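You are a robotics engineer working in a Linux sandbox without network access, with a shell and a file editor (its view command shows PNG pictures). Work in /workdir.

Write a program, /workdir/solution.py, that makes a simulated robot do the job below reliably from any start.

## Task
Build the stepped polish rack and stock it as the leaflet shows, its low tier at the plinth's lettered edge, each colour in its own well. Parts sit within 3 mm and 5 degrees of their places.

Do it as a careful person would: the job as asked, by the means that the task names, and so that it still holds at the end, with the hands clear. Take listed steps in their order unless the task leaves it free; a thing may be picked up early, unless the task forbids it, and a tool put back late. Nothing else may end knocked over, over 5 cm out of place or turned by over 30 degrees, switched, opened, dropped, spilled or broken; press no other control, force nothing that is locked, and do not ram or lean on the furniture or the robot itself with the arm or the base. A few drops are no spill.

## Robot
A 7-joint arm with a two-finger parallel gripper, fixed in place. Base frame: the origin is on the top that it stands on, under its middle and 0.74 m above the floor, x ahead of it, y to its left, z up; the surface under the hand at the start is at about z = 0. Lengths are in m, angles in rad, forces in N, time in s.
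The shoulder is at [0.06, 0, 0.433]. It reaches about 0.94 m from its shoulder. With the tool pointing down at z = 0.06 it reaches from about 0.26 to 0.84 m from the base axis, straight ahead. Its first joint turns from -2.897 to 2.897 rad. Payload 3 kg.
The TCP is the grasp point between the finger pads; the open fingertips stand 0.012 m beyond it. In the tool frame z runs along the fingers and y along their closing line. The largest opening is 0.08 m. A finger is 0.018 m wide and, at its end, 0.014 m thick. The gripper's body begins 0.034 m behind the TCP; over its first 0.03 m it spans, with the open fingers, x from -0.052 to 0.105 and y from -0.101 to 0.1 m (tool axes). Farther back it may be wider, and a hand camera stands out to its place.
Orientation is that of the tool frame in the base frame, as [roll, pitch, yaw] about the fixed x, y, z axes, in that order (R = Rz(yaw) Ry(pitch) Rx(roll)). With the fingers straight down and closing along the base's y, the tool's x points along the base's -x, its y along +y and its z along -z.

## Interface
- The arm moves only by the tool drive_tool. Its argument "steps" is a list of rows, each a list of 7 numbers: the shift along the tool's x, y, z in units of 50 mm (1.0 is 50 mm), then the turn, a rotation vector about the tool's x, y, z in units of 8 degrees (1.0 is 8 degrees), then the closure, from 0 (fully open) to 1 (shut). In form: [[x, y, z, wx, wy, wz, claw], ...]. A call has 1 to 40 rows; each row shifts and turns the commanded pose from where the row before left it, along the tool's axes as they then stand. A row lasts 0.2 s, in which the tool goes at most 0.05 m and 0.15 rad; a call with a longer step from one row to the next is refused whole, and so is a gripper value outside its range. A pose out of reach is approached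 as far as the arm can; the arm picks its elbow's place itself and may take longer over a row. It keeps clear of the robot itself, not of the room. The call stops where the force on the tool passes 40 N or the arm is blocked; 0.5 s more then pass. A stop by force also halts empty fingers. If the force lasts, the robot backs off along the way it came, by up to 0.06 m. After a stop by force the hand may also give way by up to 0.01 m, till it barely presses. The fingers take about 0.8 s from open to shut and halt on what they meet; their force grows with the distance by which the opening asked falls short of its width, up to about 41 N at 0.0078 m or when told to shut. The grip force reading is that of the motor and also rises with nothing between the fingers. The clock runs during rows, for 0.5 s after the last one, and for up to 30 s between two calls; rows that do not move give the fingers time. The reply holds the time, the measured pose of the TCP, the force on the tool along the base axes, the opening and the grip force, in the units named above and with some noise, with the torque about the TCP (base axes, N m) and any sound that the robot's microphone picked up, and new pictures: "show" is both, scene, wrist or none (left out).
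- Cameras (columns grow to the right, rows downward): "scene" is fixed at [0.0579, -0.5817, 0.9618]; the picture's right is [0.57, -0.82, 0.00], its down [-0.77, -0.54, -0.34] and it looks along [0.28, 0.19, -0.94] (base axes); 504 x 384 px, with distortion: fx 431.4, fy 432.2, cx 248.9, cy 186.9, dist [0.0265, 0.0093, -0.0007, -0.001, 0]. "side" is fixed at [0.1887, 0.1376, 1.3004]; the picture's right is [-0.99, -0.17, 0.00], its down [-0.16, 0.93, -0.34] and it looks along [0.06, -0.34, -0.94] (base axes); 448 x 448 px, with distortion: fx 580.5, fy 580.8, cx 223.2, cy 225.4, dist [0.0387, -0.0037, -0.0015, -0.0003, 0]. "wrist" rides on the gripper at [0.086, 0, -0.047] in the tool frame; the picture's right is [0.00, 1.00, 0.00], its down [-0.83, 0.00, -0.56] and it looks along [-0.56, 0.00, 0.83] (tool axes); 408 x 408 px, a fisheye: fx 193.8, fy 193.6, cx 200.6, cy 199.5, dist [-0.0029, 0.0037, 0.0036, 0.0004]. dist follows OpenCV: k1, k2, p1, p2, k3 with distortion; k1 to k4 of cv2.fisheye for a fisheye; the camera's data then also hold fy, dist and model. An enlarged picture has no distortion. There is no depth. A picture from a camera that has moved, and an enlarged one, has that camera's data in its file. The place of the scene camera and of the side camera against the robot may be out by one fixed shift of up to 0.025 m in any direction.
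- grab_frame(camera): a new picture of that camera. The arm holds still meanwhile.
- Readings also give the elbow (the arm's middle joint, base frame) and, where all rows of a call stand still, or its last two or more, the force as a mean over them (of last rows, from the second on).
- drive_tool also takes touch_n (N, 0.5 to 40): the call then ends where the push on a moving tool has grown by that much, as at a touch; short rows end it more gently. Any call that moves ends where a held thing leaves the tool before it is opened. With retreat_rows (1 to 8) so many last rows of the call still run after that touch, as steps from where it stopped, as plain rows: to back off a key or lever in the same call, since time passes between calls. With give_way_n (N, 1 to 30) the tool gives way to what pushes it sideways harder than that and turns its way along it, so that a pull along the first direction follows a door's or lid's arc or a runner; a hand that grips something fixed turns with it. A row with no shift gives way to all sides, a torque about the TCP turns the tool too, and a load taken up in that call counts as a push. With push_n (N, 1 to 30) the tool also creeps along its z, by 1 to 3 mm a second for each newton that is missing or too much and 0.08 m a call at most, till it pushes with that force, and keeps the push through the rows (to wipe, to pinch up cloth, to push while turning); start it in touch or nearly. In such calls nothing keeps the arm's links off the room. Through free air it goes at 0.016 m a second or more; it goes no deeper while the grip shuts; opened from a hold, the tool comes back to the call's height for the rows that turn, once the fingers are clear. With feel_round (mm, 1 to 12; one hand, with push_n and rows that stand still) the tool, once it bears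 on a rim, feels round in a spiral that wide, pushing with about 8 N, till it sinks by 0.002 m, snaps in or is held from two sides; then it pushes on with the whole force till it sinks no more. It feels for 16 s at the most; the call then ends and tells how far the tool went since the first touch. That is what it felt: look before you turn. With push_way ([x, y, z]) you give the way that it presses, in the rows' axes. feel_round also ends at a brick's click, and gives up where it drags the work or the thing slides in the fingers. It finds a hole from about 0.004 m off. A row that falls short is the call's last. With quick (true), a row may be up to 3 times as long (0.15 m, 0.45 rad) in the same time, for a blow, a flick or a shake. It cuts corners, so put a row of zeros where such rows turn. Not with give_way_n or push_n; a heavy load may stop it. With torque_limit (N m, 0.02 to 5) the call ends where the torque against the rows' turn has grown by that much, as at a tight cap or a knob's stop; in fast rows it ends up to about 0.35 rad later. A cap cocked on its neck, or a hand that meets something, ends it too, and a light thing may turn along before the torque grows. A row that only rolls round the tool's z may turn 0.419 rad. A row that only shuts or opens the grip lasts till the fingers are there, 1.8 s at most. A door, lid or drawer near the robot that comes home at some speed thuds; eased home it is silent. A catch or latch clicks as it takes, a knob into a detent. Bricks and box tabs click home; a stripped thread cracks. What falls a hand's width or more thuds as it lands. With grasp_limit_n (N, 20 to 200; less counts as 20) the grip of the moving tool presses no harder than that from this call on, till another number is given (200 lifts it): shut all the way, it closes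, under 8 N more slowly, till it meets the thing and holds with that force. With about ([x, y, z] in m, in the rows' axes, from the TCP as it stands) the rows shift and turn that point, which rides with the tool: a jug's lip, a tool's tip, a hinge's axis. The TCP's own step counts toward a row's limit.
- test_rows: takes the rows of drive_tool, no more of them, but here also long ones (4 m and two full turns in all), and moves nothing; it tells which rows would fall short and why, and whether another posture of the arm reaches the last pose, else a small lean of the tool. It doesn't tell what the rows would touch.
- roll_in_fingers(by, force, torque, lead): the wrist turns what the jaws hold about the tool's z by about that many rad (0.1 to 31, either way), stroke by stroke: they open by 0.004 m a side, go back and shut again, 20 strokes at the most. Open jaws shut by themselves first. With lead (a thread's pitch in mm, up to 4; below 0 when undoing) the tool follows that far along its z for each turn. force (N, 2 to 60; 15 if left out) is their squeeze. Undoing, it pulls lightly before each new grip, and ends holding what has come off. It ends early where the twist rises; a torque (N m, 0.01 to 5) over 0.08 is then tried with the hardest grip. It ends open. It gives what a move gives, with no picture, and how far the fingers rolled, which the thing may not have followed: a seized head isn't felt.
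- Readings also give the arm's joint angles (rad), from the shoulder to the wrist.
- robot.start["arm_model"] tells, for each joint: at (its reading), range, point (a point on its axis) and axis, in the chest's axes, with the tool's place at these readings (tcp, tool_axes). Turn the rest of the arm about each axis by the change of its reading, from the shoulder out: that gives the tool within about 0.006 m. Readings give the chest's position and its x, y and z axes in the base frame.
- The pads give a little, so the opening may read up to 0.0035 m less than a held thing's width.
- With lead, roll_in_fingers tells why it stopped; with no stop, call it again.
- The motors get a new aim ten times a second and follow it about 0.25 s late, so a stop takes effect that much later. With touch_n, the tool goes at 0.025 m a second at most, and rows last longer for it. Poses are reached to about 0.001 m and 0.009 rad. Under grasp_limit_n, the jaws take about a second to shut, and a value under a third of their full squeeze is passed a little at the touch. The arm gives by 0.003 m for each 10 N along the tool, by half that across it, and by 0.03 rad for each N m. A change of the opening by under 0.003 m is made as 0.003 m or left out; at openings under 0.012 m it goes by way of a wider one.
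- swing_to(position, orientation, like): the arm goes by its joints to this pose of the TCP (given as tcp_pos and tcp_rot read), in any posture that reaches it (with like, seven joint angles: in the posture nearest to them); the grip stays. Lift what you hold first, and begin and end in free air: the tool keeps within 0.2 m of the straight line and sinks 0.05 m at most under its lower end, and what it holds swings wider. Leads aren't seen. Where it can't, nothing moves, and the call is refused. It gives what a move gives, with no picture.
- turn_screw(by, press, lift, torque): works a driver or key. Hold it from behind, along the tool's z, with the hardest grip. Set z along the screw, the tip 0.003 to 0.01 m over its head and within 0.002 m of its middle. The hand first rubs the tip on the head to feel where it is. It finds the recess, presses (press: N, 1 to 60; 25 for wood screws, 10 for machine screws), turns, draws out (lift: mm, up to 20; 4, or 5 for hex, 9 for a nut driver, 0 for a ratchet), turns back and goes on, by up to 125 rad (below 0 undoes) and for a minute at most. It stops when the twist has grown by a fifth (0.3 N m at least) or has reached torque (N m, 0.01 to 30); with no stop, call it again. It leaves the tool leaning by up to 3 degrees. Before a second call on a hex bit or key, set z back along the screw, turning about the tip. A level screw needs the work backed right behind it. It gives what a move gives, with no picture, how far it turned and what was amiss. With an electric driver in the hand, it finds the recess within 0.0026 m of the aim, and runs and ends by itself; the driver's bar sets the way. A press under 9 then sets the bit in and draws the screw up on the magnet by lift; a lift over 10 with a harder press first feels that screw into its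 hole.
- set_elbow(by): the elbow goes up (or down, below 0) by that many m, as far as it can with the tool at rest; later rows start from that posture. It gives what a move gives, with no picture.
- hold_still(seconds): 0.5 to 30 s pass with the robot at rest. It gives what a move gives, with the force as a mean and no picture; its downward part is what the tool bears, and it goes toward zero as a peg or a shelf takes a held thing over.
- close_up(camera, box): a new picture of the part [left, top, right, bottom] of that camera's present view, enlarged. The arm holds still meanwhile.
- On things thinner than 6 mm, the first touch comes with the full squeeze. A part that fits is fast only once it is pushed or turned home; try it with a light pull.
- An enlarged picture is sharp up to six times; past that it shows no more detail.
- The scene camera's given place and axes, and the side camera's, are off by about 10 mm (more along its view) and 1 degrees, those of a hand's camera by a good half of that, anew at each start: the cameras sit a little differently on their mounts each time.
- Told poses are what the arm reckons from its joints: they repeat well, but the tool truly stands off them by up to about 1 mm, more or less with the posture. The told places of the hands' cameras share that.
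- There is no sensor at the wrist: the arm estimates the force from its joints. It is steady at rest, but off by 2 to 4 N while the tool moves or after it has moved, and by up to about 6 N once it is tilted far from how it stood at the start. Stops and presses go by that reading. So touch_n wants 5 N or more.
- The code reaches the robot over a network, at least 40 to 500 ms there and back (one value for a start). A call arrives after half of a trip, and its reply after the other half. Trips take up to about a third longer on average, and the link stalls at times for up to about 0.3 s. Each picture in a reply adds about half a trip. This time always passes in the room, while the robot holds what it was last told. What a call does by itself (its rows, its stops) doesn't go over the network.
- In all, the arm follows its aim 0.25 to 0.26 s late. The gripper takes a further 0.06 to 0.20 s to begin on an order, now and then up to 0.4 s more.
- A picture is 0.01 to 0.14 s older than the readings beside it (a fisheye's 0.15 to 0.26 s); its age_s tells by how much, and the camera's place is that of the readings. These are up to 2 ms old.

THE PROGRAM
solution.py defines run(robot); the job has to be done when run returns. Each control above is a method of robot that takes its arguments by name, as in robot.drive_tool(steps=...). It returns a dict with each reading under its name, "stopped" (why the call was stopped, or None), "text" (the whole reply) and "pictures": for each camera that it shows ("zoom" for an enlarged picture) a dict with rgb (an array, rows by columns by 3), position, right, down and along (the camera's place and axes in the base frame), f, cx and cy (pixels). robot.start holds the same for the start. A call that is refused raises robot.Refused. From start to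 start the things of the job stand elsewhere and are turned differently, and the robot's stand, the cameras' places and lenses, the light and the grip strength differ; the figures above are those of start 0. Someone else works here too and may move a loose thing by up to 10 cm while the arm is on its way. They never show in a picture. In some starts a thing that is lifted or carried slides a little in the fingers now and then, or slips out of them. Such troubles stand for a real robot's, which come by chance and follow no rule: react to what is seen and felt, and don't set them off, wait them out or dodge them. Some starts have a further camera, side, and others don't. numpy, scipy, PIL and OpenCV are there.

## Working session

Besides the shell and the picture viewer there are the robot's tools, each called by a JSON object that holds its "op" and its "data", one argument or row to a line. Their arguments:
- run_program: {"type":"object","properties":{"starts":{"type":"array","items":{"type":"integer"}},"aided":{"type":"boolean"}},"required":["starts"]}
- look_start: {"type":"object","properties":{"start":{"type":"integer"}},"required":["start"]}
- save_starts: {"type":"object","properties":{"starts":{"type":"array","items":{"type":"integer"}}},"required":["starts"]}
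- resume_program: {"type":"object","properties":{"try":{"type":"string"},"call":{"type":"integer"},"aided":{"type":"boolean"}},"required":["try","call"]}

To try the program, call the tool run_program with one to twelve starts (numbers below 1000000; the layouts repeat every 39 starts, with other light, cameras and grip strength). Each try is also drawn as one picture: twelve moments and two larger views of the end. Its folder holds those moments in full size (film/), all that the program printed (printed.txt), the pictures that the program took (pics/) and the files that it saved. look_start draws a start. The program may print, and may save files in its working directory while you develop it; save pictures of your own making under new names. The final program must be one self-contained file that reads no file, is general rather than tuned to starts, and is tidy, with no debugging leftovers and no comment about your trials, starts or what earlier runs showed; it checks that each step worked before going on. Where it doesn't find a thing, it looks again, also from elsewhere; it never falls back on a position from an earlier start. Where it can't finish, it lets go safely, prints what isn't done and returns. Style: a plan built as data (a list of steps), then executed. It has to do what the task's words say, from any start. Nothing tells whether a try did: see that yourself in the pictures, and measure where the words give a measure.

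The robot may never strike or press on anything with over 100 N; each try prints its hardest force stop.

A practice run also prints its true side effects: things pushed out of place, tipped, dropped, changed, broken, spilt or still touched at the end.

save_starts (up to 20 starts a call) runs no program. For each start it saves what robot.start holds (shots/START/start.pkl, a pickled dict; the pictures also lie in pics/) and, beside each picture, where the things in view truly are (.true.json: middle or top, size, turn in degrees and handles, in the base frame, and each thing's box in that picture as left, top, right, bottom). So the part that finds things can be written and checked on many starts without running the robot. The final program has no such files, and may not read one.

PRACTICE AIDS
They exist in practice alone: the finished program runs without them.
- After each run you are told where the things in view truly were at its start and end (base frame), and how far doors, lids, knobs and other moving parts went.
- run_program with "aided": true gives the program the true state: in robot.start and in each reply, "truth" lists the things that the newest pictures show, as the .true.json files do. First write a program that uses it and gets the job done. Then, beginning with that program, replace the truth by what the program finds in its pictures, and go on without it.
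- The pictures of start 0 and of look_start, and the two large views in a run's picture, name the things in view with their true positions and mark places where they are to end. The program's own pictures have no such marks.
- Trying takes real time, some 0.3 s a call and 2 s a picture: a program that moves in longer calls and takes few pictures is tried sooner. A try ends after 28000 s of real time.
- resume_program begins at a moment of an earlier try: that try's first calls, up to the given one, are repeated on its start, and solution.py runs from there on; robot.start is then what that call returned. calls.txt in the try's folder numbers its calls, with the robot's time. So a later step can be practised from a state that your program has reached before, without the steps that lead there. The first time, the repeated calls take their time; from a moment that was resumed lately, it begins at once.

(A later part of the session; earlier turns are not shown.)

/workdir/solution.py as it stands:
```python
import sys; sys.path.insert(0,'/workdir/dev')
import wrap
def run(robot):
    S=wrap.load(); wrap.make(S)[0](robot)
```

```bash
cd /workdir; ls runs | tail -12; grep -h "is_in" runs/024_*/log.txt | awk '{print}' | head -150 | cut -c1-120; cat dev/lg.sh; cat dev/res.py; cat dev/wrap.py
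```

```text
023_start102
023_start51
023_start66
023_start68
023_start74
023_start84
024_start123
024_start141
024_start41
024_start43
024_start44
024_start90
   is_in True -0.2 [0.89 0.14 0.46] [0.63 0.21 0.82]
   is_in True -0.1 [0.33 0.39 0.72] [0.44 0.3  0.55]
   is_in True 0.3 [0.73 0.22 0.5 ] [0.59 0.23 0.07]
   is_in True -0.2 [ 0.01 -0.24 -0.31] [ 0.04 -0.23 -0.12]
   is_in True 0.2 [-0.11  0.36  0.34] [-0.01  0.36  0.46]
   is_in False 0.4 [ 0.01 -0.29  0.7 ] [-0.15 -0.28  0.44]
   is_in True 0.1 [-0.   -0.13 -0.64] [ 0.78 -0.19 -0.63]
   is_in True -0.8 [ 0.17 -0.31 -1.02] [-0.24 -0.28 -0.87]
   is_in True 1.9 [ 1.29 -0.04 -0.21] [ 1.29 -0.04 -0.21]
   is_in True 0.4 [ 0.25 -0.39  0.44] [ 0.25 -0.39  0.44]
   is_in True 0.4 [0.07 0.53 0.6 ] [0.07 0.53 0.6 ]
   is_in True -0.4 [-0.46 -0.09 -0.28] [-0.46 -0.09 -0.28]
   is_in True 0.0 [-0.42 -0.36 -0.6 ] [-0.42 -0.36 -0.6 ]
   is_in True -0.4 [-1.36  0.08 -0.99] [-1.36  0.08 -0.99]
   is_in True 0.6 [0.73 0.19 0.42] [0.73 0.19 0.42]
   is_in True 1.1 [ 0.73 -0.12  0.75] [ 0.73 -0.12  0.75]
   is_in True 0.6 [-0.21 -0.32  0.53] [-0.21 -0.32  0.53]
   is_in True -0.3 [-0.27  0.19  0.84] [-0.27  0.22  0.84]
   is_in True 1.0 [0.88 0.12 0.7 ] [1.04 0.05 0.47]
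   is_in True 0.1 [-0.04 -0.13  0.59] [-0.07 -0.13 -0.33]
   is_in True 0.1 [-0.13 -0.24  0.28] [-0.37 -0.23  0.4 ]
   is_in True 0.4 [-0.42  0.24  0.34] [-0.33  0.24  0.43]
   is_in False 0.5 [-0.25 -0.03  0.5 ] [-0.01 -0.03  0.47]
   is_in True 0.0 [-0.65  0.7   1.05] [0.4  0.71 0.62]
   is_in True -0.7 [ 0.13  0.05 -1.  ] [ 0.11  0.04 -0.73]
   is_in True 1.7 [ 0.84 -0.23 -0.04] [ 0.84 -0.23 -0.04]
   is_in True 1.9 [0.68 0.12 0.79] [0.68 0.12 0.79]
   is_in True 1.8 [0.62 0.18 0.46] [0.62 0.18 0.46]
   is_in True 0.1 [ 0.24  0.8  -0.25] [ 0.24  0.8  -0.25]
   is_in True 0.6 [-0.12  0.55  0.02] [-0.12  0.55  0.02]
   is_in True 0.9 [0.06 0.34 0.38] [0.06 0.34 0.38]
   is_in True 0.1 [-0.08  0.51  0.25] [-0.08  0.51  0.25]
   is_in True 1.0 [-0.48  0.77  0.65] [-0.48  0.77  0.65]
   is_in True 0.7 [-0.7  -0.16  0.97] [-0.7  -0.16  0.97]
   is_in True 0.7 [-0.21  0.44  0.15] [ 0.1   0.52 -0.04]
   is_in True -1.2 [-0.34 -0.95  0.9 ] [-0.39 -1.74  2.  ]
   is_in True 0.4 [ 0.24 -0.14  0.68] [ 0.21 -0.25  0.9 ]
   is_in True -0.1 [-0.3  -0.1  -0.03] [-0.31 -0.1   0.21]
   is_in True -0.0 [-1.12  0.09 -0.26] [-1.03  0.66 -0.01]
   is_in False -4.4 [ 0.06  0.1  -3.44] [ 0.04 -0.07 -3.18]
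   is_in False -2.3 [ 0.24  0.12 -1.37] [ 0.24  0.08 -1.19]
   is_in True -0.7 [ 1.69 -0.39 -2.76] [ 1.72 -0.19 -3.27]
   is_in True -1.0 [ 0.01 -0.24 -0.96] [ 0.03 -0.19 -1.36]
   is_in True -0.8 [ 0.97 -0.2  -0.48] [ 1.07  0.31 -1.7 ]
   is_in True 0.5 [ 0.46 -0.77  0.73] [ 0.46 -0.77  0.73]
   is_in True 0.7 [ 0.53 -0.61  1.11] [ 0.53 -0.61  1.11]
   is_in True 0.7 [ 0.42 -0.77  0.62] [ 0.42 -0.77  0.62]
   is_in True 0.4 [ 0.31 -0.59  0.7 ] [ 0.31 -0.59  0.7 ]
   is_in True 0.7 [ 0.3  -0.73  0.92] [ 0.3  -0.73  0.92]
   is_in True 0.4 [-0.27 -0.2   0.8 ] [-0.27 -0.2   0.8 ]
   is_in True 0.3 [ 0.33 -0.21 -0.06] [ 0.33 -0.21 -0.06]
   is_in True -0.1 [ 1.12 -0.17 -0.14] [ 1.12 -0.17 -0.14]
   is_in True 0.1 [-1.51 -0.17  0.71] [-1.51 -0.17  0.71]
   is_in True 0.6 [-0.41 -0.57 -0.22] [-0.53 -0.64 -0.36]
   is_in True 0.9 [ 0.2  -0.15 -0.49] [-0.49 -0.2  -1.45]
   is_in True 0.7 [ 0.02 -0.6   1.  ] [-0.4  -0.5   0.88]
   is_in True 0.5 [-0.25 -0.51  0.54] [ 0.   -0.58  0.41]
   is_in True 0.6 [-0.39 -0.7   0.61] [-0.8  -0.6   0.55]
   is_in False 1.1 [ 0.03 -0.51  1.48] [ 0.17 -0.55  1.26]
   is_in True -0.8 [-0.22 -0.72 -0.68] [-0.05 -0.77 -1.47]
   is_in True -0.0 [0.02 0.9  0.  ] [ 0.34  0.82 -0.25]
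   is_in True -0.1 [ 0.39 -0.93  0.38] [ 0.39 -0.93  0.38]
   is_in True -0.0 [-0.15 -0.65  0.14] [-0.15 -0.65  0.14]
   is_in True 0.3 [-0.33 -0.47  0.3 ] [-0.33 -0.47  0.3 ]
   is_in True 0.6 [ 0.03 -0.63  0.17] [ 0.03 -0.63  0.17]
   is_in True 0.1 [ 0.05 -0.1   0.01] [ 0.05 -0.1   0.01]
   is_in True 0.2 [-0.4  -0.52  0.02] [-0.4  -0.52  0.02]
   is_in True 0.3 [ 0.43 -1.23 -0.  ] [ 0.43 -1.23 -0.  ]
   is_in True 1.4 [-0.44 -1.76 -0.17] [-0.44 -1.76 -0.17]
   is_in True 0.2 [ 0.31  0.08 -0.09] [ 0.31  0.08 -0.09]
   is_in True -0.5 [-0.59  0.74  3.48] [ 0.35 -0.55  1.08]
   is_in True -0.4 [-1.24  0.95  3.06] [-0.59 -0.13  1.19]
   is_in True -0.2 [-1.43  1.01  3.14] [-0.98  0.02  1.56]
   is_in True -0.4 [-0.85  0.51  3.57] [ 0.2  -0.82  1.02]
   is_in True -0.4 [-1.35  1.    3.03] [-0.66 -0.07  1.12]
   is_in True -0.4 [ 0.07 -0.35  0.24] [ 0.14 -0.18  0.37]
   is_in True 0.4 [-0.84  0.98  2.46] [-0.32  0.37  1.3 ]
   is_in True 0.3 [-0.04 -0.82  0.48] [-0.38 -0.35  0.51]
   is_in True 0.1 [ 0.21 -0.48 -0.12] [-0.17  0.04  0.2 ]
   is_in True 0.4 [-0.02 -0.62  0.63] [ 0.04 -0.7   0.4 ]
   is_in True 0.6 [ 0.04 -0.51  0.62] [-0.4  -0.52 -0.04]
   is_in True -0.4 [  1.69  -2.8  -21.1 ] [  1.27  -1.84 -13.18]
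   is_in False 4.5 [-0.05  0.24  5.8 ] [-0.26  0.61  5.74]
   is_in True 0.4 [ 0.9   1.41 -1.44] [ 1.36  0.63 -2.44]
#!/bin/bash
grep -v -E "^   fit |the force on the tool changed|^   review" /workdir/runs/$1/log.txt | cut -c1-${2:-160}
"""writes a solution.py that goes on from a saved state: res.py RUN N [number of steps]"""
import sys
run,n=sys.argv[1],int(sys.argv[2]); k=int(sys.argv[3]) if len(sys.argv)>3 else 99
open('/workdir/solution.py','w').write(f'''import sys; sys.path.insert(0,'/workdir/dev')
import wrap
def run(robot):
    S=wrap.load()
    def go(r):
        job=wrap.restore(S,r,'/workdir/runs/{run}/state_{n:04d}.pkl')
        for step in [s for s in S.PLAN if s.name not in job.bench.built][:{k}]: job.perform(step)
    wrap.make(S,go)[0](robot)
''')
"""dev only: logging around the built program"""
import sys,time,traceback,pickle,os; sys.path.insert(0,'/workdir/dev')
import builtins,numpy as np,cv2,re
def pack(b): return (b.shape.name,b.colour,b.pose.copy())
def make(S,after=None,drops=None):
    log=open('log.txt','w')
    def say(*a): print(*a,file=log,flush=True)
    np.set_printoptions(precision=2,suppress=True,linewidth=220)
    def both(*a): say('PRINT',*a); print(*a)
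    S.print=both; S.say=say
    CALLS=[]
    class R:
        def __init__(s,r): s._r=r; s.start=r.start; s.Refused=r.Refused; s.n=0; s.truth=None; s.clock=0; s.last=r.start
        def __getattr__(s,name):
            def call(**kw):
                s.n+=1
                try: r=getattr(s._r,name)(**kw)
                except s.Refused as e: s.n-=1; say('   #%d %s REFUSED %s from %s to %s'%(s.n,name,str(e)[:200],list(s.last['joint angles']),np.round(kw.get('like',[]),3).tolist())); raise
                if 'tcp_pos' in r: CALLS.append((s.n,name,{k:r[k] for k in ('clock','tcp_pos','tcp_rot','force','joint angles','gripper_width','stopped')}))
                if 'truth' in r: s.truth=r['truth']
                s.clock=r.get('clock',s.clock)
                if 'tcp_pos' in r: s.last=r
                if name=='swing_to' and np.abs(np.array(r['joint angles'])-kw['like'])[[1,3,4,5,6]].max()>.12: say('   #%d swing ended off by'%s.n,np.array(r['joint angles'])-kw['like'])
                for p in r.get('pictures',{}).values(): p['n']=s.n
                snd=re.findall(r'(?im)^.*(?:sound|heard|click|thud).*$',r.get('text',''))
                if r.get('stopped') or snd: say('   #%d %s t=%.0f F=%s w=%s %s %s'%(s.n,name,s.clock,r.get('force'),r.get('gripper_width'),(r.get('stopped') or '')[:80]+' at %s'%r.get('tcp_pos'),snd))
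                return r
            return call
    init=S.View.__init__
    def vinit(self,picture,*a,**k): init(self,picture,*a,**k); self.n=picture.get('n',0)
    S.View.__init__=vinit
    fit=S.fit; FITS=[]
    def lfit(freedoms,views,scene=(),reaches=(4,2.5,1.5,1,0.7),mount=None):
        who=sys._getframe(1).f_code.co_name
        before=[pack(b) for f in freedoms for b in f.bodies]
        fit(freedoms,views,scene,reaches,mount)
        if who in('settle','add_landmarks') or (who=='fitted' and reaches[-1]>1): return
        say('   fit %s #%d:'%(who,views[-1].n),' | '.join('%s %s %s'%(f.bodies[0].shape.name,np.round(f.moved*1000,1),' '.join('%.2f'%b.support for b in f.bodies)) for f in freedoms[:1 if mount else 9]),('mount %s'%(S.offset(np.eye(4),mount.pose)*1000)) if mount else '')
        FITS.append(dict(who=who,views=[(v.n,v.pose,v.tool,v.screens,v.mount.pose) for v in views],before=before,after=[pack(b) for f in freedoms for b in f.bodies],scene=[pack(b) for b in scene]))
    S.fit=lfit
    def around(cls,name,f,post=None):
        if not hasattr(cls,name): return
        g=getattr(cls,name)
        def h(self,*a,**k):
            f and f(self,*a,**k); r=g(self,*a,**k); post and post(self,r,*a,**k); return r
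        setattr(cls,name,h)
    def ontake(job,kind,tr):
        g=tr.grasp.pose; say('  take #%d t=%.0f'%(job.arm.robot.n,job.arm.robot.clock),tr.part.shape.name,tr.part.colour,tr.part.place*1000,'w %.0f'%(tr.grasp.width*1000),'tool z',g[:3,2],'at',g[:3,3]*1000,'cost %.1f %.1f'%(tr.take.cost,tr.put.cost),tr.take.joints)
    def onattempt(job,step):
        b=job.bench; say('STEP',step.name,'#%d t=%.0f'%(job.arm.robot.n,job.arm.robot.clock))
        pickle.dump(dict(loose=[pack(x)+(x.astray,) for x in b.loose],built={k:pack(x) for k,x in b.built.items()},white=b.white,ground=b.ground,mount=job.arm.mount.pose,vacated=[pack(x) for x in b.vacated],fixtures=[pack(x) for x in b.fixtures],goal=job.arm.goal,claw=job.arm.claw,last_seen={(k[0].name,k[1]):v for k,v in b.last_seen.items()}),open('state_%04d.pkl'%job.arm.robot.n,'wb'))
    def aftergrip(job,r,*a,**k):
        first=getattr(job,'_g0',None)
        say('   grip slid',S.offset(first,job.grasp.pose)*1000,'w %.1f'%(job.arm.opening*1000),'sup %.2f'%job.bench.held.support)
    def ontook(job,r,kind,tr): job._g0=tr.grasp.pose.copy(); say('   took w %.1f F %s'%(job.arm.opening*1000,job.arm.robot.last.get('gripper_force')))
    around(S.Job,'take',ontake,ontook); around(S.Job,'attempt',onattempt); around(S.Job,'measure_grip',None,aftergrip)
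    around(S.Job,'lower',None,lambda job,r,*a,**k:say('   lowered: short %.1f'%(r*1000),job.arm.robot.last.get('force')))
    note=S.Arm._note; SHORT=[]
    def lnote(arm,reply,goal):
        try: return note(arm,reply,goal)
        finally:
            if goal is not None and not arm.stopped:
                g=S.gap(arm.pose,goal); SHORT.append(g)
                if g[0]>.001 or g[1]>.01: say('   #%d off goal by %.1f mm %.3f rad'%(arm.robot.n,g[0]*1000,g[1]),S.offset(goal,arm.pose)[:3]*1000,arm.joints)
    S.Arm._note=lnote
    def truth_of(job,step):
        name={'side':'stepped side','tier':'rack tier','rail':'guard rail','bottle':'gel polish'}[step.kind.shape.name]
        T=job.arm.robot.truth; T=T['things'] if isinstance(T,dict) else T
        known=[b for b in job.bench.bodies if b.shape is step.kind.shape]
        for t in T or []:
            if t['name']==name:
                d=min([np.linalg.norm(b.place-t['centre']) for b in known]+[1])
                if d>.004 or t['tilt']>3: say('   TRUTH',name,np.array(t['centre'])*1000,'yaw',t['yaw'],'tilt',t['tilt'],t['foot_top_z'],'nearest known %.0f mm'%(d*1000))
    search=S.Job.search
    def lsearch(job,step):
        try: search(job,step)
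        finally: truth_of(job,step)
    S.Job.search=lsearch
    around(S.Job,'straighten',lambda job,r:say('   STRAIGHTEN'))
    if drops:
        rng=np.random.default_rng(int(time.time()*1000)%2**31+os.getpid()); insert=S.Job.insert; seen=set()
        def dropping(job,step,leg):
            if step.name not in seen and rng.random()<drops.get(step.name,drops[step.kind.shape.name]):
                seen.add(step.name); arm=job.arm; u=rng.uniform(-.15,1.25); end=S.along(leg.way,leg.pose@job.grasp.pose)[-1]
                if u>1: job.travel(end,leg.joints)
                elif u>0:
                    here,stops,there=S.passage(job.bench.room(),job.solids(),arm.goal,arm.joints,end,leg.joints)
                    arm.move(here); arm.swing(arm.joints+u*(stops[0]-arm.joints))
                say('INJECT drop of',step.name,'u %.2f'%u,arm.pose[:3,3]*1000,'#%d'%arm.robot.n)
                v=rng.normal(0,.25,2) if 0<u<1 else np.zeros(2); o=1-(job.grasp.width+.008)/.08
                arm.robot.drive_tool(steps=[[v[0],v[1],0,0,0,0,o]]*2+[[-v[0],-v[1],0,0,0,0,o]]*2)
                arm._note(arm.robot.drive_tool(steps=[[0]*6+[1]]),None)
            seen.add(step.name)
            return insert(job,step,leg)
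        S.Job.insert=dropping
    def run(robot):
        t=time.time(); r=R(robot)
        try: (after or S.run)(r)
        except BaseException: say(traceback.format_exc()); print('EXC',traceback.format_exc()[-200:])
        pickle.dump(FITS,open('fits.pkl','wb'))
        import resource; say('goal errors (50, 90, 99 %)',np.percentile(np.array(SHORT or [(0,0)])*1000,[50,90,99],axis=0).T.tolist()); pickle.dump(CALLS,open('calls.pkl','wb')); say('real %.0f s, cpu %.0f, rss %.0f MB, clock %.0f, calls %d'%(time.time()-t,time.process_time(),resource.getrusage(0).ru_maxrss/1e3,r.clock,r.n))
    return run,say
def load():
    import build,types
    S=types.ModuleType('_sol'); sys.modules['_sol']=S
    src=build.source(); open('program.py','w').write(src); exec(compile(src,'program.py','exec'),S.__dict__); return S
def restore(S,robot,path):
    """a Job in the state saved at the beginning of an attempt"""
    d=pickle.load(open(path,'rb')); SH={s.name:s for s in (S.PLINTH,S.SIDE,S.TIER,S.RAIL,S.BOTTLE,S.LEAFLET,S.SIDE.holder,S.RAIL.holder)}; SH['holder']=S.SIDE.holder
    B=lambda t:S.Body(SH[t[0]],t[2],t[1],astray=len(t)>3 and t[3])
    job=S.Job(robot); b=job.bench
    b.loose=[B(t) for t in d['loose']]; b.built={k:B(t) for k,t in d['built'].items()}; b.vacated=[B(t) for t in d['vacated']]; b.fixtures=[B(t) for t in d['fixtures']]
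    b.white,b.ground=d['white'],d['ground']; b.last_seen={(SH[k[0]],k[1]):v for k,v in d['last_seen'].items()}
    job.arm.mount.pose,job.arm.goal,job.arm.claw=d['mount'],d['goal'],d['claw']
    return job
```

```bash
cd /workdir; cat src/a_geometry.py src/e_arm.py
```

```text
import copy
import itertools
import math
from dataclasses import dataclass, field, replace

import cv2
import numpy as np
from scipy import ndimage
from scipy.spatial.transform import Rotation

MM = 0.001
DEG = math.pi / 180
EX, EY, EZ = np.eye(3)


# ---------------------------------------------------------------- rigid poses

def shift(x=0.0, y=0.0, z=0.0):
    pose = np.eye(4)
    pose[:3, 3] = x, y, z
    return pose


def turn(rotvec):
    pose = np.eye(4)
    pose[:3, :3] = cv2.Rodrigues(np.asarray(rotvec, float))[0]
    return pose


def level(x, y, z, yaw):
    return shift(x, y, z) @ turn(EZ * yaw)


def inverse(pose):
    out = np.eye(4)
    out[:3, :3] = pose[:3, :3].T
    out[:3, 3] = -pose[:3, :3].T @ pose[:3, 3]
    return out


def carry(pose, points):
    return np.asarray(points, float) @ pose[:3, :3].T + pose[:3, 3]


def nudge(six):
    """The small motion made of a shift and a rotation vector."""
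    return shift(*six[:3]) @ turn(six[3:])


def offset(pose, other):
    """Shift and rotation vector that lead from pose to other, in the axes of pose."""
    step = inverse(pose) @ other
    return np.r_[step[:3, 3], Rotation.from_matrix(step[:3, :3]).as_rotvec()]


def gap(pose, other):
    six = offset(pose, other)
    return np.linalg.norm(six[:3]), np.linalg.norm(six[3:])


def yaw_of(pose):
    return math.atan2(pose[1, 0], pose[0, 0])


def unit(vectors):
    return vectors / (np.linalg.norm(vectors, axis=-1, keepdims=True) + 1e-12)


def dot(a, b):
    return np.sum(a * b, axis=-1)


def heading(angle):
    return np.array([math.cos(angle), math.sin(angle), 0.0])


def wrap(angle):
    return (angle + math.pi) % (2 * math.pi) - math.pi


def box(x, y, z):
    """A box given by its three ranges, as its low and its high corner."""
    return np.sort(np.array([x, y, z], float).T, axis=0)


class Solids:
    """Boxes, each with its own pose."""

    def __init__(self, groups):
        frames = [pose @ shift(*b.mean(0)) for pose, boxes in groups for b in boxes]
        self.frames = np.array(frames).reshape(-1, 4, 4)
        self.halves = np.array([(b[1] - b[0]) / 2 for _, boxes in groups for b in boxes]).reshape(-1, 3)

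    def underside(self, pose):
        frames = pose @ self.frames
        return (frames[:, 2, 3] - dot(np.abs(frames[:, 2, :3]), self.halves)).min()

    def gap_to_balls(self, balls):
        """For each row of balls, the least gap to any box."""
        local = np.einsum("mij,nkmi->nkmj", self.frames[:, :3, :3], balls[:, :, None, :3] - self.frames[:, :3, 3])
        beyond = np.abs(local) - self.halves
        gaps = np.linalg.norm(np.maximum(beyond, 0), axis=3) + np.minimum(beyond.max(3), 0)
        return (gaps - balls[:, :, None, 3]).min((1, 2), initial=1.0)

    def gap_to(self, others, pose, ample=0.05):
        """The least gap, by separating axes and at most ample, to other boxes carried by pose."""
        theirs = pose @ others.frames
        apart = theirs[None, :, :3, 3] - self.frames[:, None, :3, 3]
        beyond = np.abs(np.einsum("mij,mni->mnj", self.frames[:, :3, :3], apart)) - self.halves[:, None]
        mine, other = np.nonzero(beyond.max(2) - np.linalg.norm(others.halves, axis=1) < ample)
        a, b = self.frames[mine, :3, :3].transpose(0, 2, 1), theirs[other, :3, :3].transpose(0, 2, 1)
        axes = unit(np.concatenate([a, b, np.cross(a[:, :, None], b[:, None]).reshape(-1, 9, 3)], 1))
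        extent = (np.abs(axes @ a.transpose(0, 2, 1)) @ self.halves[mine, :, None]
                  + np.abs(axes @ b.transpose(0, 2, 1)) @ others.halves[other, :, None])[..., 0]
        gaps = np.where(dot(axes, axes) > 0.5, np.abs(dot(axes, apart[mine, other, None])) - extent, -1.0)
        return gaps.max(1).min(initial=ample)


# ---------------------------------------------------------------- the arm's geometry

SHOULDER = np.array([0.06, 0.0, 0.433])
UPPER_ARM = np.array([0.0825, 0.0, 0.316])
FOREARM = np.array([-0.0825, 0.0, 0.384])
WRIST_TO_TCP = np.array([-0.088, 0.0, 0.207])
JOINT_RANGE = np.array([[-2.862, 2.862], [-1.728, 1.728], [-2.862, 2.862], [0.105, 3.037],
                        [-2.862, 2.862], [-0.576, 3.124], [-3.648, 2.077]])
HEADROOM, HEADROOM_FROM = 0.68, 0.34

# Balls that cover the links: the joint they follow, their place from the shoulder, elbow or wrist, their radius.
LINK_BALLS = [(1, 0, 0.055, 0, 0.07), (1, 0, -0.055, 0, 0.07), (1, 0, 0, 0.1, 0.07), (2, 0, 0, 0.19, 0.065),
              (2, 0.04, 0.02, 0.26, 0.07), (3, 0, 0.05, 0, 0.065), (3, 0, -0.05, 0, 0.065), (3, -0.06, 0, 0.07, 0.07),
              (3, -0.0825, 0, 0.14, 0.06), (4, 0, 0.05, -0.17, 0.055), (4, 0, 0.08, -0.09, 0.045), (4, 0, 0.065, 0, 0.06),
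              (5, 0, -0.01, 0, 0.056), (5, -0.088, 0, -0.03, 0.055), (5, -0.088, 0, 0.03, 0.052), (5, -0.088, 0, 0.075, 0.047),
              (6, -0.045, -0.045, 0.082, 0.034)]

# The robot keeps the balls of its wrist and of its hand out of those round its base.
WRIST_BALLS = slice(9, None)
HAND_BALLS = np.array([[0, y, -0.084, 0.035] for y in (-0.076, 0, 0.076)] + [[0.09, 0, -0.055, 0.01]])
BASE_BALLS = np.array([[0.05, 0, 0.11, 0.107], [0.069, 0, 0.205, 0.088], [0.06, 0, 0.28, 0.066], [0.06, 0, 0.385, 0.105],
                       [0.06, 0, 0.433, 0.12], [-0.02, 0, 0.14, 0.1]])


def spin(axis, angles):
    """Rotation matrices about y (1) or z (2) for an array of angles."""
    a, b = (2, 0) if axis == 1 else (0, 1)
    out = np.zeros(np.shape(angles) + (3, 3))
    out[..., axis, axis] = 1
    out[..., a, a] = out[..., b, b] = np.cos(angles)
    out[..., b, a] = np.sin(angles)
    out[..., a, b] = -out[..., b, a]
    return out


def forward(joints):
    """For rows of joint angles: the tool's poses and the link balls (x, y, z, radius)."""
    joints = np.atleast_2d(joints)
    axes = list(itertools.accumulate((spin(2 - k % 2, joints[:, k]) for k in range(7)), np.matmul))
    elbow = SHOULDER + axes[2] @ UPPER_ARM
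    wrist = elbow + axes[3] @ FOREARM
    origins = [SHOULDER] * 3 + [elbow, wrist, wrist, wrist + axes[5] @ (WRIST_TO_TCP * EX)]
    balls = np.zeros((len(joints), len(LINK_BALLS), 4))
    for k, (joint, *place, radius) in enumerate(LINK_BALLS):
        balls[:, k, :3], balls[:, k, 3] = origins[joint] + axes[joint] @ place, radius
    poses = np.tile(np.eye(4), (len(joints), 1, 1))
    poses[:, :3, :3], poses[:, :3, 3] = axes[6], wrist + axes[5] @ WRIST_TO_TCP
    return poses, balls


def postures(pose):
    """All the joint angles, finely sampled, that put the tool at the pose."""
    q7 = np.arange(*JOINT_RANGE[6], 0.008)
    hand = pose[:3, :3] @ spin(2, -q7)
    span = pose[:3, 3] - hand @ WRIST_TO_TCP - SHOULDER
    upper, lower = np.linalg.norm(UPPER_ARM), np.linalg.norm(FOREARM)
    crook = math.atan2(UPPER_ARM[0], UPPER_ARM[2]) - math.atan2(FOREARM[0], FOREARM[2])
    found = []
    with np.errstate(invalid="ignore"):
        q4 = crook + np.arccos((dot(span, span) - upper ** 2 - lower ** 2) / (2 * upper * lower))
        in_forearm = spin(1, -q4) @ UPPER_ARM + FOREARM
        in_hand = np.einsum("nij,ni->nj", hand, span)
        opening = np.arccos(in_forearm[:, 2] / np.hypot(in_hand[:, 0], in_hand[:, 2]))
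        for sign in (1, -1):
            q6 = wrap(sign * opening - np.arctan2(in_hand[:, 0], in_hand[:, 2]))
            rolled = np.einsum("nij,nj->ni", spin(1, q6), in_hand) * np.sign(in_forearm[:, :1])
            q5 = np.arctan2(-rolled[:, 1], rolled[:, 0])
            arm = hand @ spin(1, -q6) @ spin(2, -q5) @ spin(1, -q4)
            for flip in (1, -1):
                found.append(np.c_[np.arctan2(flip * arm[:, 1, 2], flip * arm[:, 0, 2]), flip * np.arccos(arm[:, 2, 2]),
                                   np.arctan2(flip * arm[:, 2, 1], -flip * arm[:, 2, 0]), q4, q5, q6, q7])
    found = np.vstack(found)
    return found[((found > JOINT_RANGE[:, 0] + 0.02) & (found < JOINT_RANGE[:, 1] - 0.02)).all(1)]


def strain(joints):
    """How awkward postures are: twisted upper arm or forearm, joints near their stops."""
    room = np.minimum(joints - JOINT_RANGE[:, 0], JOINT_RANGE[:, 1] - joints)
    near_stops = np.maximum(0, 1 - room / np.array([0.4, 0.4, 0.4, 0.12, 0.4, 0.4, 0.3])) ** 2
    swivel = np.sin(joints[..., 1]) * np.sin(joints[..., 2])
    return 3 * near_stops.sum(-1) + 0.5 * joints[..., 2] ** 2 + 4 * swivel ** 2 + 0.15 * joints[..., 4] ** 2


def follow(joints, poses):
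    """The postures that the arm passes through, from joints on, as its tool follows the poses; or None
    if it cannot, or only by whirling a joint."""
    passed = [joints]
    for pose in poses:
        length, angle = gap(forward(joints)[0][0], pose)
        for _ in range(10):
            tools = forward(joints + 1e-5 * np.eye(8, 7, -1))[0]
            miss = offset(tools[0], pose)
            if np.abs(miss).max() < 0.001:
                break
            steps = inverse(tools[0]) @ tools[1:] * 1e5
            rates = np.c_[steps[:, :3, 3], steps[:, 2, 1], steps[:, 0, 2], steps[:, 1, 0]]
            for _ in range(2):
                wanted = joints + rates @ np.linalg.solve(rates.T @ rates + 1e-5 * np.eye(6), miss)
                rates[(wanted < JOINT_RANGE[:, 0]) | (wanted > JOINT_RANGE[:, 1])] = 0
            joints = np.clip(wanted, *JOINT_RANGE.T)
        else:
            return None
        if np.abs(joints - passed[-1]).max() > 0.02 + 11 * length + 3 * angle:
            return None
        passed.append(joints)
    return np.array(passed)


def between(start, end, length=0.03, angle=0.15):
    """Poses at even steps along the straight way from start (left out) to end."""
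    six = offset(start, end)
    count = max(1, math.ceil(np.linalg.norm(six[:3]) / length), math.ceil(np.linalg.norm(six[3:]) / angle))
    return [start @ nudge(six * (k + 1) / count) for k in range(count)]


def aim(place, azimuth, pitch=0.0, roll=0.0):
    """The tool pointing down with its camera towards azimuth; pitch above zero lifts the camera's side."""
    return level(*place, azimuth) @ turn(EX * math.pi) @ turn(EY * pitch) @ turn(EX * roll)


# ---------------------------------------------------------------- clearance

PALM = [box((-0.022, 0.022), (-0.088, 0.088), (-0.064, -0.034)), box((-0.024, 0.024), (-0.096, 0.096), (-0.064, -0.0365)),
        box((-0.026, 0.026), (-0.102, 0.102), (-0.064, -0.041)), box((-0.033, 0.033), (-0.104, 0.104), (-0.1, -0.058)), box((-0.053, 0), (-0.02, 0.02), (-0.1, -0.043)),
        box((0.072, 0.096), (-0.014, 0.014), (-0.06, -0.04)), box((0.08, 0.106), (-0.014, 0.014), (-0.075, -0.054)),
        box((0.02, 0.09), (-0.009, 0.009), (-0.11, -0.06))]
STAND = [box((-0.2, 0.148), (-0.132, 0.217), (0.068, 0.101)), box((-0.13, 0.1), (-0.11, 0.15), (0, 0.07)),
         box((-0.195, -0.105), (0.115, 0.205), (0.1, 1.5))]
BALK_SIZE = np.array([0.012, 0.012, 0.02, 0.12, 0.12, 0.4])
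COMPASS = circle(1, 0, 24)[:, :2]


def fingers(opening):
    return [box((-half, half), (sign * opening / 2, sign * (opening / 2 + thick)), along) for sign in (1, -1)
            for half, thick, along in ((0.008, 0.0142, (-0.006, 0.011)), (0.01, 0.02, (-0.018, -0.006)), (0.011, 0.027, (-0.034, -0.018)))]


def hand(opening, *loads):
    """The hand's solids in the tool's axes, with those of loads: pairs of a pose in these axes and boxes."""
    return Solids([(np.eye(4), PALM + fingers(opening)), *loads])


def fingertips(opening):
    return np.array(list(itertools.product((-0.009, 0.009), (-opening / 2 - 0.014, opening / 2 + 0.014), [0.012])))


PALM_CORNERS = Shape("palm", PALM).corners


class Room:
    """What the arm must keep clear of: things, its stand, the top, all that lies far from the known ground,
    and whatever hangs overhead along the wall behind the leaflet. Balks are tool poses that did not work out."""

    def __init__(self, bodies, ground, balks):
        self.balks = balks
        self.things = Solids([(np.eye(4), STAND)] + [(b.pose, b.shape.solids) for b in bodies])
        self.bounds = np.maximum((np.array(ground)[:, :2] @ COMPASS.T).max(0) + 0.21, COMPASS @ SHOULDER[:2] + 0.25)
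        self.eaves = COMPASS, COMPASS @ SHOULDER[:2] + HEADROOM_FROM
        for leaflet in (b for b in bodies if b.shape is LEAFLET):
            back = unit(leaflet.pose[:2, 1])[None]
            self.eaves = back, back @ leaflet.pose[:2, 3] - 0.1

    def hand_gap(self, solids, pose):
        corners = carry(pose, PALM_CORNERS)
        return min(self.things.gap_to(solids, pose), corners[:, 2].min() - TRAY_FLOOR,
                   (self.bounds - corners[:, :2] @ COMPASS.T).min())

    def arm_gaps(self, joints):
        """For rows of joint angles, the least gap of the links to anything."""
        poses, balls = forward(joints)
        centres, radii = balls[..., :3], balls[..., 3]
        overhead = np.maximum(HEADROOM - centres[..., 2], (self.eaves[1] - centres[..., :2] @ self.eaves[0].T).min(2)) - radii
        around = (self.bounds - centres[..., :2] @ COMPASS.T).min(2) - radii
        outer = np.hstack([balls[:, WRIST_BALLS], np.tile(HAND_BALLS, (len(poses), 1, 1))])
        outer[:, -len(HAND_BALLS):, :3] = HAND_BALLS[:, :3] @ poses[:, :3, :3].transpose(0, 2, 1) + poses[:, None, :3, 3]
        to_base = np.linalg.norm(outer[:, :, None, :3] - BASE_BALLS[:, :3], axis=3) - outer[..., 3:] - BASE_BALLS[:, 3]
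        return np.minimum.reduce([self.things.gap_to_balls(balls), to_base.min((1, 2)),
                                  np.minimum.reduce([overhead, around, centres[..., 2] - radii - TRAY_FLOOR]).min(1)])

    def gap_along(self, joints, solids):
        return min(self.arm_gaps(joints).min(), *(self.hand_gap(solids, pose) for pose in forward(joints)[0]))

    def posture(self, route, near=None):
        """The cost of the best posture from which the tool can follow a route, and the joints at the route's end."""
        def effort(joints):
            return strain(joints) + (0 if near is None else 0.08 * np.abs(joints - near).sum(-1))

        balked = 4 * sum(any(np.abs(offset(pose, balk) / BALK_SIZE).max() < 1 for pose in route) for balk in self.balks)
        options = postures(route[0])
        options = options[np.argsort(effort(options))][:360:6]
        best = math.inf, None
        if len(options):
            costs = effort(options) + crowding(self.arm_gaps(options))
            poses = [pose for start, end in zip(route, route[1:]) for pose in between(start, end)]
            for index in np.argsort(costs)[:3]:
                passed = follow(options[index], poses) if costs[index] < best[0] - 0.5 else None
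                cost = math.inf if passed is None else effort(passed).max() + crowding(self.arm_gaps(passed).min())
                if cost < best[0]:
                    best = float(cost), passed[-1]
        return best[0] + balked, best[1]


def crowding(gap, ample=0.02):
    """The cost of passing something with this gap."""
    return np.where(gap < MM, math.inf, 4 * np.maximum(0, 1 - gap / ample) ** 3)
```

```bash
cd /workdir; ls runs/024_start123 | grep -v state_ | head -20; cat dev/ed.py; grep -n "holders" -A8 src/c_vision.py | head -40; sed -n 1,200p dev/t11.py; cat dev/t51.py
```

```text
calls.pkl
calls.txt
film
film.png
fits.pkl
log.txt
pics
printed.txt
program.py
solution.py
def sub(path,old,new,count=1):
    path='/workdir/src/'+path+'.py'; s=open(path).read()
    assert s.count(old)>=1,('missing',path,old[:60]); assert count!=1 or s.count(old)==1,('many',old[:60])
    open(path,'w').write(s.replace(old,new))
152:    def holders(self):
153-        """The holder on its tray that a loose part of this kind stands in, if it is upright."""
154-        return [Body(self.shape.holder, self.pose)] if self.shape.holder and self.pose[2, 2] > 0.99 and not self.astray else []
155-
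156-
157-@dataclass(eq=False)
158-class Freedom:
159-    """Bodies that move as one about a frame, and how far (six deviations in its axes) they may."""
160-    bodies: list
from lab import *
import time
def bench_for(s):
    B=Bench(); T=true_bodies(s); pl=[b for b in T if b.shape is PLINTH][0]
    B.built['plinth']=pl; B.loose=[b for b in T if b is not pl]
    cols=iter("red orange yellow green teal blue purple pink black".split())
    for b in B.loose:
        if b.shape is BOTTLE: b.colour=next(cols)
    rot=s in (10,21,28,30)
    r=[b for b in T if b.shape is RAIL]; far=max(r,key=lambda b:b.place[0])
    B.loose.append(Body(LEAFLET,(level(.49,.21,.004,-45*DEG) if rot else level(.505,far.place[1]+.08,.004,-90*DEG))@LEAFLET.rests[0]))
    d=unit((pl.place-SHOULDER)*(1,1,0)); pl.pose=shift(*d*float(os.environ.get('PUSH',0))*MM)@pl.pose
    B.ground+=[p for b in T for p in carry(b.pose,b.shape.corners)]
    return B
class Fake(Job):
    def __init__(j,B,verbose):
        j.bench=B; j.out=[]; j.verbose=verbose; j.moved=[]; j.grasp=None
        class A: pass
        j.arm=A(); j.arm.joints=np.array([-.3,-.3,0,2.68,0,.76,0]); j.arm.goal=forward(j.arm.joints)[0][0]; j.arm.opening=.08; j.arm.holding=None
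    def go(j,pose,joints):
        room,so=j.bench.room(),j.solids()
        try: r=passage(room,so,j.arm.goal,j.arm.joints,pose,joints)
        except Hindrance: j.bench.balks.append(pose); j.out.append('HIND'); raise
        first=[q for p,q in rises(room,so,j.arm.goal,j.arm.joints) if gap(p,r[0])[0]<1e-6][0]; st=[first]+r[1]; c=room.gap_along(np.vstack([swept(a,b) for a,b in zip(st,st[1:])]),so)
        j.arm.goal,j.arm.joints=pose,joints
        return '%d%s'%(c*1000,'p'*(len(r[1])-1)),c
    def take(j,kind,tr):
        j.arm.opening=tr.grasp.opening; j.c1=j.go(along(tr.take.way,tr.take.pose@tr.grasp.pose)[-1],tr.take.joints); j.tr=tr
        j.bench.pick_up(tr.part); j.grasp=replace(tr.grasp.settled); j.arm.opening=tr.grasp.width
    def lay(j,leg,name):
        tr=j.tr; g=j.grasp; c2=j.go(along(leg.way,leg.pose@g.pose)[-1],leg.joints)
        hg=[j.bench.room().hand_gap(hand(g.opening),l.pose@g.pose)*1000 for l in (tr.take,leg)]
        if j.verbose or tr.cost>5 or min(hg)<2 or min(j.c1[1],c2[1])<.010 or name[0]=='R':
            j.out.append('%s:%.1f+%.1f+%.1f/w%d,%d°/%d,%d/%s,%s'%(name,g.cost,tr.take.cost,tr.put.cost,g.width*1000,round(math.degrees(math.acos(min(1,-g.pose[2,2])))),*hg,j.c1[0],c2[0]))
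        p=j.bench.held; j.bench.held=None; p.pose=leg.pose; return p
    def set_down(j,kind,leg): p=j.lay(leg,'R'); j.bench.loose.append(p); p.astray=kind is not RAILS or leg.pose[2,2]<.9
    def insert(j,step,leg): j.bench.built[step.name]=j.lay(leg,step.name[:3] if step.kind is not RAILS else 'r'+step.name[12])
def simulate(s,verbose=False,B=None,steps=PLAN):
    B=B or bench_for(s); t0=time.time(); j=Fake(B,verbose); j.search=lambda sort:None
    for step in steps:
        parts=[b for b in B.loose if (b.shape,b.colour)==step.sort]
        if not parts: continue
        try:
            for _ in range(6):
                try: j.attempt(step)
                except Hindrance: pass
                if step.name in B.built: break
            else: raise Trouble
        except Trouble:
            j.out.append(step.name+':FAIL'); p=B.held or parts[0]; B.held=None; p.pose=B.seat(step); B.loose=[b for b in B.loose if b is not p]; B.built[step.name]=p
    print(s,'%.0fs'%(time.time()-t0),' '.join(j.out),flush=True)
if __name__=='__main__':
    for s in map(int,sys.argv[1:]): simulate(s,verbose=len(sys.argv)<3)
"""t51.py kind SEED... : why a synthetic drop can't be planned"""
from t49 import *
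kind=dict(s=SIDES,t=TIERS,r=RAILS,b=BOTTLES)[sys.argv[1]]
for seed in map(int,sys.argv[2:]):
    B,step,d=setup(seed,kind); part=B.loose[-1]; room=B.room(part); j=Fake(B,True)
    G=list(improvised(kind,part.pose)); n=np.zeros(5,int); n[0]=len(G); best=-1; who=None
    for g in G:
        tool=part.pose@g.pose; bare=hand(g.opening)
        a=min(room.hand_gap(bare,tool),room.hand_gap(bare,backed_off(tool)))
        if a>best: best=a; bt=(tool,bare,g)
        n[1]+=a>MM
        tk=legs(kind,g,[part.pose],ways_out(kind,part.place),room,touch=.003); n[2]+=bool(tk)
        if tk and n[3]<3: n[3]+=bool(best_leg(tk,g,room,j.arm.joints))
    near=[(b.shape.name,round(Solids([(b.pose,b.shape.solids)]).gap_to(part.shape.body,part.pose)*1000)) for b in B.bodies+B.fixtures if b is not part]
    print(d,'grasps,clear,leg,posture',n[:4],'best gap %.1f'%(best*1000),[x for x in near if x[1]<25])
    if G and best<MM:
        tool,bare,g=bt
        print('    hand gaps',[(b.shape.name,round(Solids([(b.pose,b.shape.solids)]).gap_to(bare,tool)*1000,1)) for b in B.bodies+B.fixtures if b is not part and Solids([(b.pose,b.shape.solids)]).gap_to(bare,tool)<.004],'stand %.0f'%(1000*Solids([(np.eye(4),STAND)]).gap_to(bare,tool)))
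```

```bash
cd /workdir; cat src/c_vision.py
```

```text
# ---------------------------------------------------------------- pictures

MOUNT = shift(0.0858, 0, -0.0474) @ np.array(
    [[0, -0.8271, -0.5620, 0], [1, 0, 0, 0], [0, -0.5620, 0.8271, 0], [0, 0, 0, 1]])


def hand_outline(opening):
    """Boxes in the tool's axes that hide things from the hand camera."""
    boxes = [box((-0.04, 0.0185), (-0.11, 0.11), (-0.1, -0.034))]
    for sign in (1, -1):
        inner = opening / 2 - 0.002
        boxes.append(box((-0.011, 0.011), (sign * inner, sign * (inner + 0.018)), (-0.012, 0.014)))
        boxes.append(box((-0.012, 0.012), (sign * (inner + 0.002), sign * (inner + 0.024)), (-0.022, -0.006)))
        boxes.append(box((-0.013, 0.013), (sign * (inner + 0.002), sign * (inner + 0.03)), (-0.05, -0.016)))
    return boxes


def clear_share(points, eye, boxes, slack=0.0):
    """What share of the way from eye to each point lies before any of the boxes."""
    boxes, way = np.array(boxes), points - eye
    way = np.where(np.abs(way) < 1e-9, 1e-9, way)[:, None]
    low, high = (boxes[:, 0] + slack - eye) / way, (boxes[:, 1] - slack - eye) / way
    enter, leave = np.minimum(low, high).max(2), np.maximum(low, high).min(2)
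    return enter.min(1, initial=1.0, where=(enter < leave) & (leave > 0))


class View:
    """One picture of the hand camera; mount is the shared correction of that camera's told pose."""

    def __init__(self, picture, opening, mount):
        axes = np.array([picture["right"], picture["down"], picture["along"]], float).T
        left, _, right = np.linalg.svd(axes)
        self.told = shift(*picture["position"])
        self.told[:3, :3] = left @ right
        self.tool = self.told @ inverse(MOUNT)
        self.mount = mount
        self.sag = np.eye(4)
        self.rgb = np.asarray(picture["rgb"])
        self.image = self.rgb.astype(np.float32)
        self.size = np.array(self.rgb.shape[1::-1])
        self.focal = np.array([picture["f"], picture.get("fy", picture["f"])], float)
        self.centre = np.array([picture["cx"], picture["cy"]], float) - 0.5
        self.bend = np.array(picture["dist"], float) if picture.get("model") == "fisheye" else None
        self.screens = [(self.tool, hand_outline(opening), 0.0)]
        self.open = np.ones(self.rgb.shape[:2], np.uint8)

    @property
    def pose(self):
        return self.told @ self.sag @ self.mount.pose

    def _spread(self, angle):
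        return 1 + np.polyval(np.r_[self.bend[::-1], 0], angle ** 2)

    def pixels(self, points):
        local = carry(inverse(self.pose), points)
        if self.bend is None:
            flat = local[..., :2] / np.maximum(local[..., 2:], 1e-6)
        else:
            across = np.linalg.norm(local[..., :2], axis=-1, keepdims=True) + 1e-12
            angle = np.arctan2(across, local[..., 2:])
            flat = local[..., :2] / across * angle * self._spread(np.minimum(angle, 1.3))
        return flat * self.focal + self.centre

    def rays(self, pixels):
        """Unit directions in the camera's axes."""
        flat = (np.asarray(pixels, float) - self.centre) / self.focal
        if self.bend is None:
            return unit(np.concatenate([flat, np.ones_like(flat[..., :1])], -1))
        spread = np.linalg.norm(flat, axis=-1, keepdims=True) + 1e-12
        angle = spread
        for _ in range(5):
            angle = spread / self._spread(angle)
        return np.concatenate([flat / spread * np.sin(angle), np.cos(angle)], -1)

    def framed(self, pixels, border=3):
        inside = ((pixels > border) & (pixels < self.size - 1 - border)).all(-1)
        if self.bend is not None:
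            inside &= np.linalg.norm(pixels - self.centre, axis=-1) < 0.515 * self.size[0] - border
        return inside

    def clear(self, points, bodies=()):
        """What share of the way to each point lies before the hand and the bodies."""
        eye, shares = self.pose[:3, 3], 1.0
        for pose, boxes, slack in self.screens + [(b.pose, b.shape.screens, 0.5 * MM) for b in bodies]:
            back = inverse(pose)
            shares = np.minimum(shares, clear_share(carry(back, points), carry(back, eye), boxes, slack))
        return shares

    def sees(self, points, bodies=()):
        """Which points show in the picture."""
        pixels = self.pixels(points)
        seen = self.framed(pixels)
        seen[seen] = self.open[tuple(pixels[seen, ::-1].round().astype(int).T)]
        seen[seen] = self.clear(points[seen], bodies) == 1
        return seen

    def screened(self, pose, shape):
        """The same view without what lies behind or just beside a part at a pose."""
        view = copy.copy(self)
        view.screens = self.screens + [(pose, shape.solids, -1.5 * MM)]
        return view

    def unexplained(self, bodies):
        """The same view without the edges and the round portions of known bodies."""
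        view, eye = copy.copy(self), self.pose[:3, 3]
        view.open = self.open.copy()
        for body in bodies:
            points, tangents = body.shape.edges(carry(inverse(body.pose), eye))[:2]
            seen = self.sees(carry(body.pose, points), bodies)
            for along in (-0.8 * MM, 0, 0.8 * MM):
                centres = carry(body.pose, body.shape.samples[seen, :3] + along * tangents[seen])
                radii = (body.shape.samples[seen, 12] + 0.8 * MM) * self.focal[0] / np.linalg.norm(centres - eye, axis=1)
                for pixel, radius in zip(self.pixels(centres).round().astype(int).tolist(), radii):
                    cv2.circle(view.open, pixel, max(1, round(radius)), 0, -1)
        return view

    def colours(self, pixels):
        flat = pixels.reshape(-1, 2).astype(np.float32)
        padded = np.resize(flat, (-(-len(flat) // 512), 512, 2))
        found = cv2.remap(self.image, padded, None, cv2.INTER_LINEAR, borderMode=cv2.BORDER_REPLICATE)
        return found.reshape(-1, 3)[:len(flat)].reshape(*pixels.shape[:-1], 3)


# ---------------------------------------------------------------- fitting edges

@dataclass(eq=False)
class Body:
    shape: Shape
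    pose: np.ndarray
    colour: str = ""
    support: float = 0.0
    evidence: float = 0.0
    views: tuple = ()
    astray: bool = False

    @property
    def place(self):
        return carry(self.pose, self.shape.middle)

    @property
    def merit(self):
        """How clearly the views speak for the body: its support above that of chance, weighed by the evidence."""
        return (self.support - 0.3) * math.sqrt(self.evidence)

    @property
    def lean(self):
        return math.acos(np.clip(self.pose[2, 2], -1, 1))

    @property
    def holders(self):
        """The holder on its tray that a loose part of this kind stands in, if it is upright."""
        return [Body(self.shape.holder, self.pose)] if self.shape.holder and self.pose[2, 2] > 0.99 and not self.astray else []


@dataclass(eq=False)
class Freedom:
    """Bodies that move as one about a frame, and how far (six deviations in its axes) they may."""
    bodies: list
    frame: np.ndarray
    spread: np.ndarray
    moved: np.ndarray = field(default_factory=lambda: np.zeros(6))


def trace(view, body, scene, reach):
    """Looks for the body's edges within reach (m) of where they should be in the view."""
    eye = view.pose[:3, 3]
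    points, tangents, bright, weight, tinted = body.shape.edges(carry(inverse(body.pose), eye))
    points, tangents, bright = carry(body.pose, points), tangents @ body.pose[:3, :3].T, bright @ body.pose[:3, :3].T
    sight = unit(points - eye)
    keep = view.sees(points, scene) & (np.abs(dot(sight, tangents)) < 0.985) & (weight > 0)
    if keep.sum() < 3:
        return None
    points, tangents, bright, weight, tinted, sight = (a[keep] for a in (points, tangents, bright, weight, tinted, sight))
    at = view.pixels(points)
    along = unit(view.pixels(points + 0.1 * MM * tangents) - at)
    across = along[:, ::-1] * (1, -1)
    scale = np.abs(dot(view.pixels(points + 0.1 * MM * unit(np.cross(sight, tangents))) - at, across)) / (0.1 * MM)
    polarity = np.sign(dot(view.pixels(points + 0.1 * MM * bright) - at, across))
    window = np.clip(reach * scale, 1.5, 30)
    steps = np.arange(-math.ceil(window.max()) - 4, math.ceil(window.max()) + 4.1, 0.5)
    spots = at[:, None] + steps[:, None] * across[:, None]
    stride = np.clip(0.5 * MM * scale, 0.6, 2.5)[:, None, None] * along[:, None]
    profile = sum(view.colours(spots + k * stride) for k in (-1, 0, 1)) / 3
    slope = 2 * ndimage.gaussian_filter1d(profile, 1.8, axis=1, order=1, mode="nearest")
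    middle = np.abs(steps) <= 3
    slope /= profile[:, middle].mean((1, 2))[:, None, None] + 15
    tint = np.linalg.norm(slope - slope.mean(2, keepdims=True), axis=2)
    light = slope.mean(2) * polarity[:, None]
    strength = np.where(polarity[:, None] != 0, light, np.hypot(slope.mean(2), 1.5 * tint))
    strength = np.where(tinted[:, None], np.hypot(0.25 * slope.mean(2), 2 * tint), strength)
    peaks = (strength >= np.roll(strength, 1, 1)) & (strength > np.roll(strength, -1, 1))
    peaks &= (np.abs(steps) <= window[:, None]) & view.framed(spots, 1)
    merit = peaks * np.maximum(strength, 0) ** 0.7 * np.exp(-0.7 * (steps / window[:, None]) ** 2)
    rows, best = np.arange(len(points)), np.clip(merit.argmax(1), 1, len(steps) - 2)
    before, top, after = (strength[rows, best + k] for k in (-1, 0, 1))
    found = steps[best] + 0.25 * (before - after) / np.minimum(before - 2 * top + after, -1e-9)
    clear = np.clip((top - 0.012) / 0.05, 0, 1) * (merit.max(1) > 0)
    found = np.where(clear > 0, found, 0.0)
    planes = unit(np.cross(view.rays(at + found[:, None] * across) @ view.pose[:3, :3].T, tangents))
    return dict(points=points, planes=planes, miss=dot(planes, points - eye), scale=scale,
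                weight=weight, clear=clear, at=at, found=at + found[:, None] * across, keep=keep)


def _lever(edges, frame):
    """How the misses change as the points make a small motion in the axes of frame."""
    moment = np.cross(edges["points"] - frame[:3, 3], edges["planes"])
    return np.c_[edges["planes"] @ frame[:3, :3], moment @ frame[:3, :3]]


def fit(freedoms, views, scene=(), reaches=(4, 2.5, 1.5, 1, 0.7), mount=None):
    """Moves the bodies till their edges lie on those in the views; with mount, calibrates the camera too."""
    moving = [b for f in freedoms for b in f.bodies]
    scene = moving + [b for b in scene if b not in moving]
    stations = []
    if mount is not None:
        for view in views:
            if not any(gap(view.told, group[0].told)[0] < MM for group in stations):
                stations.append([v for v in views if gap(view.told, v.told)[0] < MM])
    size = 6 * (len(freedoms) + (len(stations) + 1 if mount is not None else 0))
    for reach in np.array(reaches) * MM:
        traced = [(i, b, v, trace(v, b, scene, reach)) for i, f in enumerate(freedoms) for b in f.bodies for v in views]
        traced = [t for t in traced if t[3] is not None]
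        if not traced:
            break
        levers = []
        for i, _, view, edges in traced:
            lever = np.zeros((len(edges["miss"]), size))
            lever[:, 6 * i:6 * i + 6] = _lever(edges, freedoms[i].frame)
            if mount is not None:
                k = len(freedoms) + next(k for k, group in enumerate(stations) if view in group)
                lever[:, 6 * k:6 * k + 6] = lever[:, -6:] = -_lever(edges, view.pose)
            levers.append(lever)
        lever = np.vstack(levers)
        miss, scale, weight, clear = (np.concatenate([t[3][key] for t in traced]) for key in ("miss", "scale", "weight", "clear"))
        noise = np.hypot(0.3 / scale, 0.06 * MM)
        spread, moved = [f.spread for f in freedoms], [f.moved for f in freedoms]
        if mount is not None:
            spread += [STATION_SPREAD] * len(stations) + [MOUNT_SPREAD]
            moved += [offset(np.eye(4), group[0].sag) for group in stations] + [offset(np.eye(4), mount.pose)]
        stiffness, moved = np.concatenate(spread) ** -2.0, np.concatenate(moved)
        step = np.zeros(size)
        for tolerance in (0.7, 0.45, 0.3, 0.2, 0.2):
            width = np.maximum(tolerance * reach, 1.5 * noise)
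            trust = 0.15 * weight * clear / noise ** 2 / (1 + ((miss + lever @ step) / width) ** 2) ** 2
            weighted = lever.T * trust
            step = -np.linalg.solve(weighted @ lever + np.diag(stiffness), weighted @ miss + stiffness * moved)
        steps = step.reshape(-1, 6)
        for freedom, six in zip(freedoms, steps):
            motion = freedom.frame @ nudge(six) @ np.linalg.inv(freedom.frame)
            freedom.frame, freedom.moved = motion @ freedom.frame, freedom.moved + six
            for body in freedom.bodies:
                body.pose = motion @ body.pose
        if mount is not None:
            mount.pose = mount.pose @ nudge(steps[-1])
            for group, six in zip(stations, steps[len(freedoms):]):
                for view in group:
                    view.sag = view.sag @ nudge(six)
    for body in moving:
        judge(body, views, scene)


def judge(body, views, scene):
    """Notes on the body how many edge samples should show, and the share of them that do."""
    hits = total = 0.0
    for view in views:
        edges = trace(view, body, scene, 1.5 * MM)
        if edges is not None:
            close = np.abs(edges["miss"]) < np.maximum(0.5 * MM, 0.7 / edges["scale"])
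            hits += np.sum(edges["weight"] * close * (edges["clear"] > 0.15))
            total += np.sum(edges["weight"])
    body.support, body.evidence = hits / (total + 3), total


def spread(shifts, turns):
    """Six deviations from shifts in mm and turns in degrees."""
    return np.r_[np.broadcast_to(shifts, 3) * MM, np.broadcast_to(turns, 3) * DEG]


STATION_SPREAD = spread(0.4, 0.06)
MOUNT_SPREAD = spread((5, 5, 9), 0.6)


def wide(views):
    """The whole pictures among the views."""
    return [view for view in views if view.bend is not None]
```

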